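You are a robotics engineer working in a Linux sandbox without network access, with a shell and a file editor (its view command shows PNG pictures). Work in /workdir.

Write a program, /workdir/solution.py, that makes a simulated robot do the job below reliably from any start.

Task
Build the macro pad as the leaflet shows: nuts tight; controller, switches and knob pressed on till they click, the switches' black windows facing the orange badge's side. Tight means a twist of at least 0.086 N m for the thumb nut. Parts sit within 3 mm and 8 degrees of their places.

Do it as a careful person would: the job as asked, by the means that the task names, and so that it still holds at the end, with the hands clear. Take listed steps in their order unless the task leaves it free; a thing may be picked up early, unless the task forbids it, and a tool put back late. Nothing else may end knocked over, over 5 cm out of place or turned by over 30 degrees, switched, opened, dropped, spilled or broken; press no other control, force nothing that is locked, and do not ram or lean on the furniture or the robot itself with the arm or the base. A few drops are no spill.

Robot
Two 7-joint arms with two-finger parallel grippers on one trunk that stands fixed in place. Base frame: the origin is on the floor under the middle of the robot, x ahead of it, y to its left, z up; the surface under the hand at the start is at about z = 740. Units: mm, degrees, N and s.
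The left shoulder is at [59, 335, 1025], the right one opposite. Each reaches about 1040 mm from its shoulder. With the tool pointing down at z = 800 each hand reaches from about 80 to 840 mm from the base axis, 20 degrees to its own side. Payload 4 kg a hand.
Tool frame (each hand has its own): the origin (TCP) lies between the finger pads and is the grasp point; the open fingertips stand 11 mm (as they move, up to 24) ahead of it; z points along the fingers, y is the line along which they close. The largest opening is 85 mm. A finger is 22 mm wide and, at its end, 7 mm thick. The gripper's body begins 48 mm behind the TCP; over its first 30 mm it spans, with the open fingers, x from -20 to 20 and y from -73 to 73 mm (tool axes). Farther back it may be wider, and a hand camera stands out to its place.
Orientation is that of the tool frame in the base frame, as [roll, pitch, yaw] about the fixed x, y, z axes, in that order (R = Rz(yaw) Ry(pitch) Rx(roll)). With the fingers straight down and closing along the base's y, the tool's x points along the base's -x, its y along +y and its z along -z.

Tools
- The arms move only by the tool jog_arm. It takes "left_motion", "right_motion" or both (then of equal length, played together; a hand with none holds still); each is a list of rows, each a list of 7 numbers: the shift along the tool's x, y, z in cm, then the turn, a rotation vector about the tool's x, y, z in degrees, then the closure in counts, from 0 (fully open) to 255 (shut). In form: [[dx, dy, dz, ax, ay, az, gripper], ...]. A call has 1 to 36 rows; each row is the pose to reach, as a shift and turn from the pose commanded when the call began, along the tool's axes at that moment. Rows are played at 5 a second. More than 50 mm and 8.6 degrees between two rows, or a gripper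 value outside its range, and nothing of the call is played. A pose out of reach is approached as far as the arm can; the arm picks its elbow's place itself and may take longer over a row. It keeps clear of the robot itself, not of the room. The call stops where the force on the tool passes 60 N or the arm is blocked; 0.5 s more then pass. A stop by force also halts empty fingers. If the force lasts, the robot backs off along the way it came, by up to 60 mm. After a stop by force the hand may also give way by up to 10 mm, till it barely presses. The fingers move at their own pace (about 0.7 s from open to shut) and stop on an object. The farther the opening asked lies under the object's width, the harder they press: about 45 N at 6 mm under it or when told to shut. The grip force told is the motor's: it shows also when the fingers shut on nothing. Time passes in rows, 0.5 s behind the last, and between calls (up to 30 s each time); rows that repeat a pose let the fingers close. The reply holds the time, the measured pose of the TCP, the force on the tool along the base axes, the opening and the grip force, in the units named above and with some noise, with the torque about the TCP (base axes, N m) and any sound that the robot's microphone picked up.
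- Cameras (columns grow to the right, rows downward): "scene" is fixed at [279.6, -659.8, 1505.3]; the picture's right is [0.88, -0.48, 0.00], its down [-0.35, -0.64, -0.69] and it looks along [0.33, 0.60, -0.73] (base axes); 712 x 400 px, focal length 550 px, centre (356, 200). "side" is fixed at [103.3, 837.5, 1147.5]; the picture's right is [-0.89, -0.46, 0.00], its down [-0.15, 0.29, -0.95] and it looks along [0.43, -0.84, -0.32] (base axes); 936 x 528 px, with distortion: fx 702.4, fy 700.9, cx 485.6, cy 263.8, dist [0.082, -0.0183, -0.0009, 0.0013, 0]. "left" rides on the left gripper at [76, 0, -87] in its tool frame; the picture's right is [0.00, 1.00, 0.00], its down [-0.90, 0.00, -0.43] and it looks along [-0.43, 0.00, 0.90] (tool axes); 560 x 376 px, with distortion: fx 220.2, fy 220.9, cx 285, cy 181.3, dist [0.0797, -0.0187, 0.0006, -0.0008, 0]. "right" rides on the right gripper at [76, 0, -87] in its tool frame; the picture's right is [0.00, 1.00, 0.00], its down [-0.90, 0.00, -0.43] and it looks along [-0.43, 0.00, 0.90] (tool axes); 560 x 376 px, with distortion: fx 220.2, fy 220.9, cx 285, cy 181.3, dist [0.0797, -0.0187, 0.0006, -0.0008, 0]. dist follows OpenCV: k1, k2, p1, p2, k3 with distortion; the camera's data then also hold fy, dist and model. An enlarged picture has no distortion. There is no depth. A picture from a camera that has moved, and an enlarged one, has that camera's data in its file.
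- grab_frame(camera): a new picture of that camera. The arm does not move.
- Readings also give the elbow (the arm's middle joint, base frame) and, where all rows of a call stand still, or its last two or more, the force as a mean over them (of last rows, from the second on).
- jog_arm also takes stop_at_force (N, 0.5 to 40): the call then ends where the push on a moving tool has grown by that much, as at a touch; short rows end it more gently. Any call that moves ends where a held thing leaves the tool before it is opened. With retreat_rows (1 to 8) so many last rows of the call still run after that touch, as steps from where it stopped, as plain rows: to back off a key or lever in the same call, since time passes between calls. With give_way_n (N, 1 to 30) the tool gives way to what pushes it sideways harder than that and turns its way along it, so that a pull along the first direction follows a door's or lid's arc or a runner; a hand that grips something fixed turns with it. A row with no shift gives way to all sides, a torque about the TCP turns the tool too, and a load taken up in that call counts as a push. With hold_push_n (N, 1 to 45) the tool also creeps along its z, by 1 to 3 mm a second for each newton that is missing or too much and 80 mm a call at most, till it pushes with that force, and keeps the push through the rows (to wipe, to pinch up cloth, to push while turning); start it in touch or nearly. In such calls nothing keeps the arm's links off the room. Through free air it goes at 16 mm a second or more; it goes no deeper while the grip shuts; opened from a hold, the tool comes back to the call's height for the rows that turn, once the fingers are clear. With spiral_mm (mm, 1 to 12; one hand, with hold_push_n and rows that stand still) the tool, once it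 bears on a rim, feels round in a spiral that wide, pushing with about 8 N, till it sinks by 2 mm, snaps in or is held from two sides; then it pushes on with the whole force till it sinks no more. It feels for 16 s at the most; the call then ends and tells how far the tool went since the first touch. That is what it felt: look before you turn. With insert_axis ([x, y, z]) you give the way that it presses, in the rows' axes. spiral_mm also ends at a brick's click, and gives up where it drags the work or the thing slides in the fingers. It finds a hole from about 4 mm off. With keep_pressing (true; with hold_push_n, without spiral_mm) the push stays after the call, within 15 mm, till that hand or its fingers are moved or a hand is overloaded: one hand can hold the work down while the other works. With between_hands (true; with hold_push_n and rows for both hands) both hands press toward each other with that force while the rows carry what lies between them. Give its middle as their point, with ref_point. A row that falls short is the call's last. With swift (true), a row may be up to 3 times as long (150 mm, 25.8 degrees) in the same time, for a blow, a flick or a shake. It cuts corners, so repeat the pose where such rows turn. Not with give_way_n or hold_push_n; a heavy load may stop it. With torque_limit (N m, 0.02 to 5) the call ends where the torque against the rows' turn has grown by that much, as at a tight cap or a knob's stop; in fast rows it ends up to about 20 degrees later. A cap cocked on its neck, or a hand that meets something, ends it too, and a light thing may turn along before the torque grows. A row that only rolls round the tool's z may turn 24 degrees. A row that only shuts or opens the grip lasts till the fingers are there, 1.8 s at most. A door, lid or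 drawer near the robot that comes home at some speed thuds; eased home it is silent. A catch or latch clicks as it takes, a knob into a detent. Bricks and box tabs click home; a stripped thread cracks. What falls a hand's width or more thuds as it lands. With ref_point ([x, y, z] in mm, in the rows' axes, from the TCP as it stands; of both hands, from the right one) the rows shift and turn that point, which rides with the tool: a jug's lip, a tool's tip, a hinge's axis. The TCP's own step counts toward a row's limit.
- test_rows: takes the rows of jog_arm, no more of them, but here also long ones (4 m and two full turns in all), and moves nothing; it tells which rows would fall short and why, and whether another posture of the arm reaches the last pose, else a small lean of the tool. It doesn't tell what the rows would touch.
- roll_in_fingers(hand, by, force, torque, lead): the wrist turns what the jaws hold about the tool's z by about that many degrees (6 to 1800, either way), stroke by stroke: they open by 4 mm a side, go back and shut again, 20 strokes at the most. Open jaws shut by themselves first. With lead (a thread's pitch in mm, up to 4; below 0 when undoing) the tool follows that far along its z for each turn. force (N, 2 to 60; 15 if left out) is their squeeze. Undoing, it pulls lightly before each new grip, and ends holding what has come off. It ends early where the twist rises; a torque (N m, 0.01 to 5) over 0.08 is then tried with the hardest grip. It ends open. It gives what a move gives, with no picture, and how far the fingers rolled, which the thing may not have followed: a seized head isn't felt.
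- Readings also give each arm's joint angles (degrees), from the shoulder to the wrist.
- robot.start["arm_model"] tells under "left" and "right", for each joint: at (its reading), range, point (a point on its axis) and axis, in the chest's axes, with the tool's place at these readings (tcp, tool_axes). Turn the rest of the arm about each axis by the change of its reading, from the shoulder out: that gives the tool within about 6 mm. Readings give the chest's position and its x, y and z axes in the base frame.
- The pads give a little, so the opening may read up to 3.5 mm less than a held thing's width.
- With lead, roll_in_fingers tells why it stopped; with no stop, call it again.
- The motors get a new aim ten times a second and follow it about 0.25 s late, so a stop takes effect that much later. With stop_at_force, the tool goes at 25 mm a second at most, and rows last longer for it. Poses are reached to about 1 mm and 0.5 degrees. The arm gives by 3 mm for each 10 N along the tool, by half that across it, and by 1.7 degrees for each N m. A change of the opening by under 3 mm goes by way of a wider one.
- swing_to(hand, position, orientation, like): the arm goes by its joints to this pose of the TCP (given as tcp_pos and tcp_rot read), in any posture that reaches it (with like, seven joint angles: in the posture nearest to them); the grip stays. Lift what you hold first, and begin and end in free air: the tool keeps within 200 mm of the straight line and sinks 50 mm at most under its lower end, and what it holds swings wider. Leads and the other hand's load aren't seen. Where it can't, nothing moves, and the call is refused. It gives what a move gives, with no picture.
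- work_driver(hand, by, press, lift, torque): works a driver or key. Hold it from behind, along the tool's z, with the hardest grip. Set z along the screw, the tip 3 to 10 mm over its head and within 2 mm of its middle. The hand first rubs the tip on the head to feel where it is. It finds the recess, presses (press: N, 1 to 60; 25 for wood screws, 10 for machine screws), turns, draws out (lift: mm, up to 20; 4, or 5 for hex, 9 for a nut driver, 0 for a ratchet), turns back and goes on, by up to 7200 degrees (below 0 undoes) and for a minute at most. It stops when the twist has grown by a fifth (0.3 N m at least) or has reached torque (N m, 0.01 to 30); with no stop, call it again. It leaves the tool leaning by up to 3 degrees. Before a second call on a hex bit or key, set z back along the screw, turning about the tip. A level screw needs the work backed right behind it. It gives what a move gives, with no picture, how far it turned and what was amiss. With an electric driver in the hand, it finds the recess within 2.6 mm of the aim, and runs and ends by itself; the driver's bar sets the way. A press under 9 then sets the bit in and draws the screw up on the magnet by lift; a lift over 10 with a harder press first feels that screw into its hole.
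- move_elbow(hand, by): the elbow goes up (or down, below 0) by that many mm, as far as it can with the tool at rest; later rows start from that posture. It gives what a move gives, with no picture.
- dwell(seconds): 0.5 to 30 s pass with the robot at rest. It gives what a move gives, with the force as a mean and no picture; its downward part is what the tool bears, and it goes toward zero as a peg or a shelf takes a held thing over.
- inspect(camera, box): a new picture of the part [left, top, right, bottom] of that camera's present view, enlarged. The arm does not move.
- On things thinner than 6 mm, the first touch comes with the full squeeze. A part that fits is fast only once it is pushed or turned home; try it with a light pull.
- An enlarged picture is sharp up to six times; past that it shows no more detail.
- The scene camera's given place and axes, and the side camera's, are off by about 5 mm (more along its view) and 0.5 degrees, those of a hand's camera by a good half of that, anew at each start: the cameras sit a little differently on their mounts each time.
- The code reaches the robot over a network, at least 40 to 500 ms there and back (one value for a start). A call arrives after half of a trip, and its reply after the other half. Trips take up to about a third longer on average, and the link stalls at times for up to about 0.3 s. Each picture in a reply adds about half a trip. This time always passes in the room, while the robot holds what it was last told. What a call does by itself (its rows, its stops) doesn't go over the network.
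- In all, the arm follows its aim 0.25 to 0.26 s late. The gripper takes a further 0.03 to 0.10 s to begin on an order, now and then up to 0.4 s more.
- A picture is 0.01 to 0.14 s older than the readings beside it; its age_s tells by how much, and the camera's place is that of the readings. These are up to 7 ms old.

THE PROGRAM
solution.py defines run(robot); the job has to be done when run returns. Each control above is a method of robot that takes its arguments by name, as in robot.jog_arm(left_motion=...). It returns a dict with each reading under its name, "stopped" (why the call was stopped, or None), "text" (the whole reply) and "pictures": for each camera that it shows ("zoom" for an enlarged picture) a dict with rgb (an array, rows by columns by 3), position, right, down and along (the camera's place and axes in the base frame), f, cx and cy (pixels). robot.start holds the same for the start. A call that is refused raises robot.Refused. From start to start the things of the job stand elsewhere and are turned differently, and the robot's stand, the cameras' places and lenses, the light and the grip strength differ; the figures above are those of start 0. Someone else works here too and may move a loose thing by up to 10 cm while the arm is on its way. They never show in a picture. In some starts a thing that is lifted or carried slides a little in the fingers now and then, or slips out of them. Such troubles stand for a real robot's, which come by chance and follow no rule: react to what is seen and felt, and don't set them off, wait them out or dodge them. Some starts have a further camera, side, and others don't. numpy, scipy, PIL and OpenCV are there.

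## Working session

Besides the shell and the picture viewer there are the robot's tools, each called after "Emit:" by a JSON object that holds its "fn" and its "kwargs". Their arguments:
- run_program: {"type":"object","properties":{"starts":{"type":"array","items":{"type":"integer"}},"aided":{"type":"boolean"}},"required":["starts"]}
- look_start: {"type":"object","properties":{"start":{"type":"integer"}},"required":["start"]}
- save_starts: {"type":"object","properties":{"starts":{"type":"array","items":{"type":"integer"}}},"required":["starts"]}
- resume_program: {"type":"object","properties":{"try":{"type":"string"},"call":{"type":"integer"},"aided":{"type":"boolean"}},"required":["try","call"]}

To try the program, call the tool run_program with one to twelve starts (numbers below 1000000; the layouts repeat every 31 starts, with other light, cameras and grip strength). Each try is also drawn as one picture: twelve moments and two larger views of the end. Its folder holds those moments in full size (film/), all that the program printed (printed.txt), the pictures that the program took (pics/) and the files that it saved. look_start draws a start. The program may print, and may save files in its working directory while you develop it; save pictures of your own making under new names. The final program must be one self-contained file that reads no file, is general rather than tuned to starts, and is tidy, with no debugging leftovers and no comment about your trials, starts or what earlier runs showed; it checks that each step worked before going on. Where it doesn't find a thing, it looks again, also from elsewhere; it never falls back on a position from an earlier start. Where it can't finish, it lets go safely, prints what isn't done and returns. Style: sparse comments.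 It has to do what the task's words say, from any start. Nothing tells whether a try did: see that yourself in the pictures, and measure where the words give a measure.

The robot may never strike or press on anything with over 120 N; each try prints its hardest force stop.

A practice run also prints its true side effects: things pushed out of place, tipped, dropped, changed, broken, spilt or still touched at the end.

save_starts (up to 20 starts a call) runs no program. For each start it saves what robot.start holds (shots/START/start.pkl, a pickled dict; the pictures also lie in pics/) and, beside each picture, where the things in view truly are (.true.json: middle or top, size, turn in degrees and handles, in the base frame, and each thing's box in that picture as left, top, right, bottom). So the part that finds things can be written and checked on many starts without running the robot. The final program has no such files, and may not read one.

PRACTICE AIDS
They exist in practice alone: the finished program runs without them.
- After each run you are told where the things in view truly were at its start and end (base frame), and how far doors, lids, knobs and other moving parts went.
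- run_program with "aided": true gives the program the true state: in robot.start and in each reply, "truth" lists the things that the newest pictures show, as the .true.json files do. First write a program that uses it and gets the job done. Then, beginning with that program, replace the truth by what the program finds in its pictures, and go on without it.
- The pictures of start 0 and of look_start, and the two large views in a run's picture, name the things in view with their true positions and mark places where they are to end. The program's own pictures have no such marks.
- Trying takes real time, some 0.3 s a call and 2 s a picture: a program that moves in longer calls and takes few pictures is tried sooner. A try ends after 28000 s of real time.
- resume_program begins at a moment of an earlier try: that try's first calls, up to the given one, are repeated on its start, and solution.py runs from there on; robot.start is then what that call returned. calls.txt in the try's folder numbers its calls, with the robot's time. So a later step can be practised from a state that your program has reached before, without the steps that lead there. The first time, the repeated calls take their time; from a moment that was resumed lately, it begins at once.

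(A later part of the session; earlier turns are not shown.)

View /workdir/dev/m1.png

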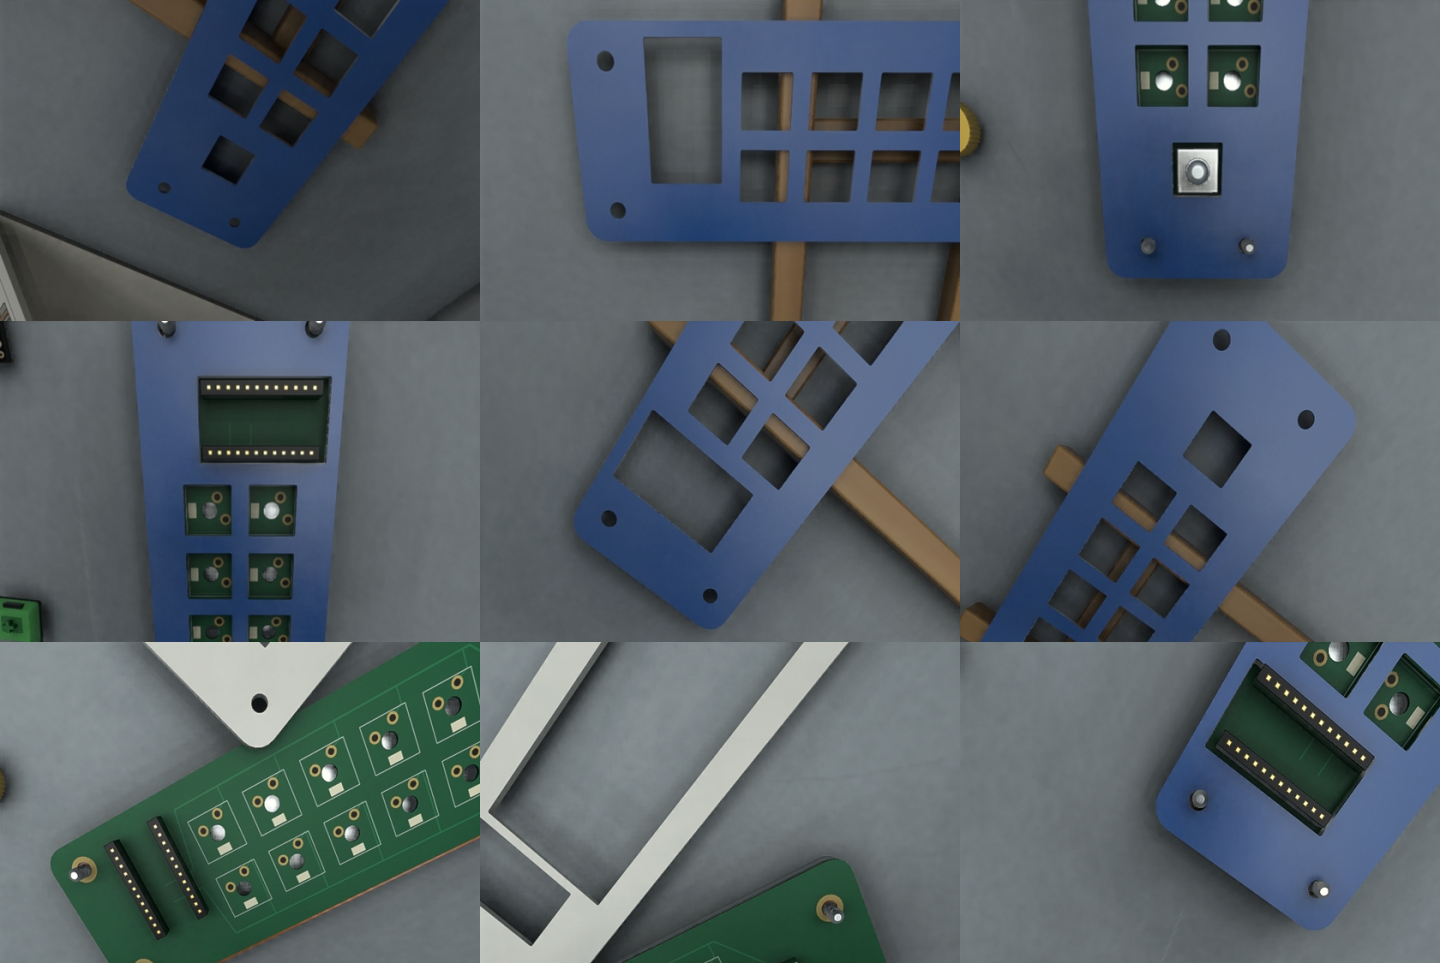

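```bash
cd /workdir && wc -l src/*.py dev/*.py && cat src/a_core.py
```

```text
   435 src/a_core.py
   411 src/b_fit.py
    69 src/c_parts.py
   220 src/d_chart.py
    92 src/e_grips.py
   207 src/f_hands.py
   535 src/g_job.py
    44 dev/ba0.py
    43 dev/ba1.py
    97 dev/base.py
   116 dev/dbg.py
    19 dev/e1.py
    23 dev/e2.py
    89 dev/e3.py
    73 dev/e3lib.py
    17 dev/e4.py
    19 dev/e5.py
     9 dev/ed.py
    87 dev/env.py
    78 dev/mock.py
    16 dev/mont.py
     5 dev/t.py
     4 dev/t2.py
     8 dev/t3.py
    13 dev/t4.py
     7 dev/truth.py
  2736 total
"""Builds the macro pad: four plates, four thumb nuts, controller, ten switches and the knob."""
import math
from collections import namedtuple
from functools import partial
from itertools import product

import cv2
import numpy as np
from scipy.optimize import least_squares
from scipy.spatial import ConvexHull
from scipy.spatial.transform import Rotation

EX, EY, EZ = np.eye(3)
CAM_AT = np.array([76.0, 0.0, -87.0])
CAM_AXES = np.array([[0, 1, 0], [-0.90225, 0, -0.43121], [-0.43121, 0, 0.90225]])
TOOL_DOWN = np.diag([-1.0, 1.0, -1.0])
UPPER_ARM, FOREARM, WRIST = 421.0, 314.5, 309.5
REACH = 726.0
EASY_POSTURE = [-15, 25, -20, 110, 10, 50, 150]


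class Setback(Exception):
    """A step did not work out and may be tried again."""


# ---------------------------------------------------------------- geometry

def vec(*v):
    return np.array(v, float)


def norm(v):
    return float(np.linalg.norm(v))


def unit(v):
    return np.asarray(v, float) / (np.linalg.norm(v, axis=-1, keepdims=True) + 1e-12)


def turn(v):
    return cv2.Rodrigues(np.radians(np.asarray(v, float)))[0]


def rotvec(R):
    return Rotation.from_matrix(R).as_rotvec(degrees=True)


def rz(deg):
    return turn([0, 0, deg])


def wrap(deg, period=360.0):
    return (deg + period / 2) % period - period / 2


def angle(a, b):
    return math.degrees(math.atan2(norm(np.cross(a, b)), float(np.dot(a, b))))


def swing(a, b):
    """The shortest turn that takes direction a to b."""
    axis = np.cross(a, b)
    if norm(axis) < 1e-9:
        axis = np.cross(a, EX if abs(a[0]) < 0.9 else EY)
    return turn(unit(axis) * angle(a, b))


def bearing(v):
    return math.degrees(math.atan2(v[1], v[0]))


class Pose:
    def __init__(self, p, R=None):
        self.p = np.array(p, float)
        self.R = np.eye(3) if R is None else np.array(R, float)

    def __matmul__(self, other):
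        return Pose(self.p + self.R @ other.p, self.R @ other.R)

    def __call__(self, points):
        return np.asarray(points, float) @ self.R.T + self.p

    def inv(self):
        return Pose(-self.R.T @ self.p, self.R.T)

    def moved(self, d):
        return Pose(self.p + d, self.R)

    def raised(self, dz):
        return self.moved(EZ * dz)

    def at_height(self, z):
        return self.raised(z - self.p[2])

    @property
    def tilt(self):
        return angle(self.R[:, 2], EZ)

    @property
    def yaw(self):
        return bearing((swing(self.R[:, 2], EZ) @ self.R)[:, 0])

    def level(self):
        return Pose(self.p, rz(self.yaw))


def flipped(pose):
    return Pose(pose.p, pose.R @ rz(180))


def lean_of(tool):
    return angle(tool.R[:, 2], -EZ)


def tool_down(yaw, lean=0.0):
    """Fingers down, the camera's side facing away from yaw; lean swings the fingers toward yaw."""
    return rz(yaw) @ TOOL_DOWN @ turn([0, -lean, 0])


def split_tool(R):
    """A tool orientation as a yaw about the vertical and a lean (rotation vector) after it."""
    lean = swing(-EZ, R[:, 2])
    return bearing(-(lean.T @ R)[:, 0]), rotvec(lean)


def tip_ahead(opening):
    return float(np.interp(opening, [10, 18, 28, 46, 56, 65, 75, 85], [24.1, 24.0, 23.5, 21.6, 19.8, 17.7, 14.6, 10.8]))


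# ---------------------------------------------------------------- cameras

class View:
    """A picture with the place of its camera."""

    def __init__(self, picture, arm=None):
        self.rgb = np.ascontiguousarray(picture["rgb"])
        self.f = vec(picture["f"], picture.get("fy") or picture["f"])
        self.c = vec(picture["cx"], picture["cy"])
        self.dist = picture.get("dist")
        self.size = vec(*self.rgb.shape[1::-1])
        self.cache = {}
        self.tool = None
        if arm is None:
            self.pos = np.array(picture["position"], float)
            self.axes = np.array([picture[k] for k in ("right", "down", "along")], float)
        else:
            self.tool, self.opening, self.hand = arm.pose, arm.opening, arm.name
            self.mount(arm.mount)
            self.balance(arm.white)

    def balance(self, gains):
        self.rgb = np.clip(self.rgb * gains + 0.5, 0, 255).astype(np.uint8)

    def mount(self, error, slip=np.zeros(6)):
        R = turn(slip[3:]) @ self.tool.R
        self.pos = self.tool.p + slip[:3] + R @ (CAM_AT + error[:3])
        self.axes = CAM_AXES @ (R @ turn(error[3:])).T

    def project(self, points):
        d = (np.asarray(points, float) - self.pos) @ self.axes.T
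        xy = d[..., :2] / np.maximum(d[..., 2:], 1e-3)
        if self.dist is not None:
            r = np.minimum((xy ** 2).sum(-1, keepdims=True), 3.0)
            xy = xy * (1 + r * (self.dist[0] + r * self.dist[1]))
        return self.c + self.f * xy

    def rays(self, uv):
        seen = xy = (np.asarray(uv, float) - self.c) / self.f
        for _ in range(0 if self.dist is None else 8):
            r = (xy ** 2).sum(-1, keepdims=True)
            xy = seen / (1 + r * (self.dist[0] + r * self.dist[1]))
        return xy @ self.axes[:2] + self.axes[2]

    def on_level(self, uv, z):
        d = self.rays(uv)
        return self.pos + d * ((z - self.pos[2]) / d[..., 2:])

    def margin(self, uv):
        return np.minimum(uv, self.size - 1 - uv).min(-1)

    def sample(self, points, image=None):
        """The picture at a grid of points, and how far inside the picture each lies."""
        uv = self.project(points).astype(np.float32)
        image = self.rgb if image is None else image
        return cv2.remap(image, uv[..., 0], uv[..., 1], cv2.INTER_LINEAR, borderMode=cv2.BORDER_REPLICATE), self.margin(uv)


def level_grid(centre, z, step, rows, cols=None):
    x = (np.arange(rows) - (rows - 1) / 2) * step + centre[0]
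    y = (np.arange(cols or rows) - ((cols or rows) - 1) / 2) * step + centre[1]
    X, Y = np.meshgrid(x, y, indexing="ij")
    return np.stack([X, Y, np.full_like(X, z)], -1)


def blur(image, sigma):
    return cv2.GaussianBlur(image, (0, 0), sigma)


def disc(radius):
    return cv2.getStructuringElement(cv2.MORPH_ELLIPSE, (2 * radius + 1, 2 * radius + 1))


def grow(mask, radius):
    return cv2.dilate(mask.astype(np.uint8), disc(radius)) > 0


def shrink(mask, radius):
    return cv2.erode(mask.astype(np.uint8), disc(radius)) > 0


# ---------------------------------------------------------------- arms

class Link:
    """The connection to the robot, with its newest readings."""

    def __init__(self, robot):
        self.robot = robot
        self.last = robot.start

    def do(self, control, **args):
        try:
            reply = getattr(self.robot, control)(**args)
        except self.robot.Refused as refusal:
            raise Setback(f"{control} was refused: {refusal}") from None
        if "left_tcp_pos" in reply:
            self.last = reply
        return reply


class Arm:
    def __init__(self, link, name):
        self.link, self.name = link, name
        self.side = 1 if name == "left" else -1
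        start = link.robot.start
        self.shoulder = vec(*start["chest position"]) + vec(59, 335 * self.side, 0)
        self.lens = start["pictures"][name]
        self.mount, self.white = np.zeros(6), np.ones(3)
        self.grip = self.opening
        self.aim, self.doubt = self.pose, 0.1
        self.load = self.held = None

    def read(self, what):
        return self.link.last[f"{self.name}_{what}"]

    @property
    def pose(self):
        return Pose(self.read("tcp_pos"), Rotation.from_euler("xyz", self.read("tcp_rot"), degrees=True).as_matrix())

    @property
    def opening(self):
        return float(self.read("opening"))

    @property
    def force(self):
        return vec(*self.link.last.get(f"{self.name}_mean force", self.read("ft_force")))

    def forearm(self, pose):
        """The forearm's direction in the tool's axes, with the elbow up."""
        to_wrist = pose.p - pose.R[:, 2] * WRIST - self.shoulder
        d = norm(to_wrist)
        along = to_wrist / d
        near = (UPPER_ARM ** 2 - FOREARM ** 2 + d * d) / (2 * d)
        elbow = along * near + unit(EZ - along * along[2]) * math.sqrt(max(UPPER_ARM ** 2 - near ** 2, 0))
        return unit(to_wrist - elbow) @ pose.R

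    def twist(self, pose):
        """How far the wrist is wound at this pose."""
        middle = 175 - self.read("joint angles")[6] if pose is self.aim else 158
        return middle + wrap(self.side * bearing(-self.forearm(pose)) - middle)

    def reaches(self, pose, spare=0.0):
        wrist = pose.p - pose.R[:, 2] * WRIST
        if not 260 < norm(wrist - self.shoulder) < REACH - spare or wrist[0] < 215 or self.side * wrist[1] < -285:
            return False
        slack = 0.4 * lean_of(pose)
        return slack - 3 <= self.twist(pose) <= 315 - slack and 24 < angle(self.forearm(pose), EZ) < 110

    def path(self, a, b, step=45.0, spin=8.0):
        """Poses from a to b that turn the way the wrist's travel allows."""
        (yaw_a, lean_a), (yaw_b, lean_b) = split_tool(a.R), split_tool(b.R)

        def between(by, n):
            return [Pose(a.p + (b.p - a.p) * t, turn(lean_a + (lean_b - lean_a) * t) @ rz(yaw_a + by * t) @ TOOL_DOWN)
                    for t in np.arange(1, n + 1) / n]

        by, leaning = wrap(yaw_b - yaw_a), norm(lean_b - lean_a)
        if abs(by) > 20 or norm(b.p - a.p) > 80:
            twists = [self.twist(q) for q in [a] + between(by, 8)]
            by += self.side * 360 * round((twists[-1] - twists[0] - wrap(np.diff(twists)).sum()) / 360)
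        return between(by, max(1, math.ceil(norm(b.p - a.p) / step), math.ceil(math.hypot(abs(by) + leaning / 2, leaning) / spin)))

    def rows(self, poses, grips):
        back = self.aim.inv()
        return [[*map(float, (back @ q).p / 10), *map(float, rotvec((back @ q).R)), float(np.clip(255 - 3 * g, 0, 255))]
                for q, g in zip(poses, grips)]

    def play(self, poses, grip=None, **options):
        """Plays poses in as many calls as needed and returns the last reply."""
        grips = list(np.broadcast_to(self.grip if grip is None else grip, len(poses)))
        while True:
            n = 1
            while n < min(36, len(poses)) and norm(rotvec(self.aim.R.T @ poses[n].R)) < 165:
                n += 1
            reply = self.link.do("jog_arm", **{f"{self.name}_motion": self.rows(poses[:n], grips[:n])}, **options)
            self.grip = float(grips[n - 1])
            reply["short"] = "short by" in reply["text"] or "out of reach" in reply["text"]
            if reply["stopped"] or reply["short"] or "hold_push_n" in options:
                self.resync(poses[:n] if "on the row's line" in reply["text"] else None)
                if self.load and "left the tool" in reply["text"]:
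                    raise Setback(f"the {self.load.name} slipped out of the fingers")
                return reply
            self.aim = poses[n - 1]
            poses, grips = poses[n:], grips[n:]
            if not poses:
                return reply

    def resync(self, line=None):
        now = self.pose
        if line is not None and norm(line[-1].p - self.aim.p) > 0.1 and norm(rotvec(line[-1].R.T @ self.aim.R)) < 0.5:
            along = unit(line[-1].p - self.aim.p)
            self.aim = self.aim.moved(along * np.dot(now.p - self.aim.p, along))
            self.doubt += 0.05
        else:
            self.aim, self.doubt = now, 0.5

    def learn(self, distance):
        """In free air the tool scatters round its aim, the more after a long move; this shows where the aim is."""
        now = self.pose
        self.doubt += 0.004 + (distance / 1200) ** 2
        gain = self.doubt / (self.doubt + 0.45 + min(distance / 40, 3))
        self.doubt *= 1 - gain
        self.aim = Pose(self.aim.p + gain * (now.p - self.aim.p), turn(max(gain, 0.06) * rotvec(now.R @ self.aim.R.T)) @ self.aim.R)

    def move(self, *goals, grip=None, rest=0, step=45.0):
        poses, begin = [], self.aim.p
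        for goal in goals:
            poses += self.path(poses[-1] if poses else self.aim, goal, step)
        reply = self.play(poses + poses[-1:] * rest, grip)
        if reply["stopped"] or (reply["short"] and norm(self.pose.p - goals[-1].p) > 6):
            raise Setback(f"the {self.name} hand did not get there: {reply['stopped'] or 'out of reach'}")
        self.learn(norm(self.aim.p - begin))

    def settle(self, goal, within=0.4, tries=4, free=EZ):
        """Nudges the tool until it stands close to the goal, except along the free direction."""
        for _ in range(tries):
            off = goal.p - self.pose.p
            off -= free * (off @ free)
            if norm(off) <= within:
                return
            self.play([Pose(self.aim.p + 0.7 * off, goal.R)] * 2)

    def feel(self, goal, force, step=3.0):
        """Moves straight toward the goal and tells whether it met something on the way."""
        return bool(self.play(self.path(self.aim, goal, step), stop_at_force=force)["stopped"])

    def set_grip(self, opening, rows=2):
        self.play([self.aim] * rows, opening)

    def holds(self):
        return self.opening > self.grip + 2.5

    def untangle(self):
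        """Changes to the usual posture of the joints if the arm is in another."""
        joints = self.read("joint angles")
        if min(joints[1], joints[5]) < -5 or max(abs(joints[0]), abs(joints[2]), abs(joints[4])) > 100:
            self.link.do("swing_to", hand=self.name, position=self.read("tcp_pos"), orientation=self.read("tcp_rot"), like=EASY_POSTURE)
            self.resync()

    def look(self, point=None, zoom=1.0):
        if zoom <= 1:
            return View(self.link.do("grab_frame", camera=self.name)["pictures"][self.name], self)
        whole = View(self.lens, self)
        half = whole.size / 2 / zoom
        uv = np.clip(whole.c * vec(1, 0) if point is None else whole.project(point), half, whole.size - half)
        box = [int(round(x)) for x in (*(uv - half), *(uv + half))]
        return View(self.link.do("inspect", camera=self.name, box=box)["pictures"]["zoom"], self)


# ---------------------------------------------------------------- calibration on the table's grain

def grain(view, grid):
    grey, inside = view.sample(grid, view.rgb.astype(np.float32).mean(2))
    fine = blur(grey, 1.3) / (blur(grey, 7) + 1) - 1
    fine -= blur(fine, 7)
    busy = grow((np.abs(fine) > 0.035) | (inside < 3), 6)
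    return np.where(busy, 0, fine).astype(np.float32), busy


def grain_matches(a, b, grid, reach, half=22):
    """Pixel pairs that show the same spots of the table in two pictures."""
    (fine_a, busy_a), (fine_b, busy_b) = a[1], b[1]
    pairs, pad, step = [], half + reach, grid[1, 0, 0] - grid[0, 0, 0]
    for i in range(pad, grid.shape[0] - pad, 2 * half):
        for j in range(pad, grid.shape[1] - pad, 2 * half):
            patch = np.s_[i - half:i + half + 1, j - half:j + half + 1]
            if busy_a[patch].mean() > 0.1 or busy_b[patch].mean() > 0.1:
                continue
            score = cv2.matchTemplate(fine_b[i - pad:i + pad + 1, j - pad:j + pad + 1], fine_a[patch], cv2.TM_CCOEFF_NORMED)
            r, c = np.unravel_index(score.argmax(), score.shape)
            if score[r, c] < 0.55 or not (0 < r < 2 * reach and 0 < c < 2 * reach):
                continue
            dr, dc = (0.5 * (s[0] - s[2]) / (s[0] - 2 * s[1] + s[2]) for s in (score[r - 1:r + 2, c], score[r, c - 1:c + 2]))
            shift = vec(r + dr - reach, c + dc - reach, 0) * step
            pairs.append([a[0].project(grid[i, j]), b[0].project(grid[i, j] + shift)])
    return np.array(pairs).reshape(-1, 2, 2)


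def solve_mount(views, spot, table):
    """The hand camera's error of place and direction, or None where the pictures don't tell it."""
    grid = level_grid(spot, table, 0.4, 480)
    x = np.zeros(6 + 6 * len(views))
    spread = np.r_[[3.0] * 3, [0.4] * 3, np.tile([0.13] * 3 + [0.04] * 3, len(views))]

    def place(x):
        for k, view in enumerate(views):
            view.mount(x[:6], x[6 + 6 * k:12 + 6 * k])

    for reach in (34, 6):
        place(x)
        flat = [(view, grain(view, grid)) for view in views]
        links = [(a, b, grain_matches(flat[a], flat[b], grid, reach))
                 for a in range(len(views)) for b in range(a + 1, min(a + 4, len(views)))]
        links = [link for link in links if len(link[2]) >= 4]
        if len({k for link in links for k in link[:2]}) < len(views) - 1:
            return None

        def gaps(x):
            place(x)
            return np.concatenate([(views[a].on_level(uv[:, 0], table) - views[b].on_level(uv[:, 1], table))[:, :2].ravel()
                                   for a, b, uv in links])

        for scale in (1.5, 0.15) if reach > 10 else (0.12,):
            x = least_squares(lambda x: np.r_[np.arcsinh(gaps(x) / scale) * scale / 0.12, x / spread], x, x_scale=spread, max_nfev=15).x
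    good = np.median(np.abs(gaps(x))) < 0.15
    return x[:6] if good else None
```

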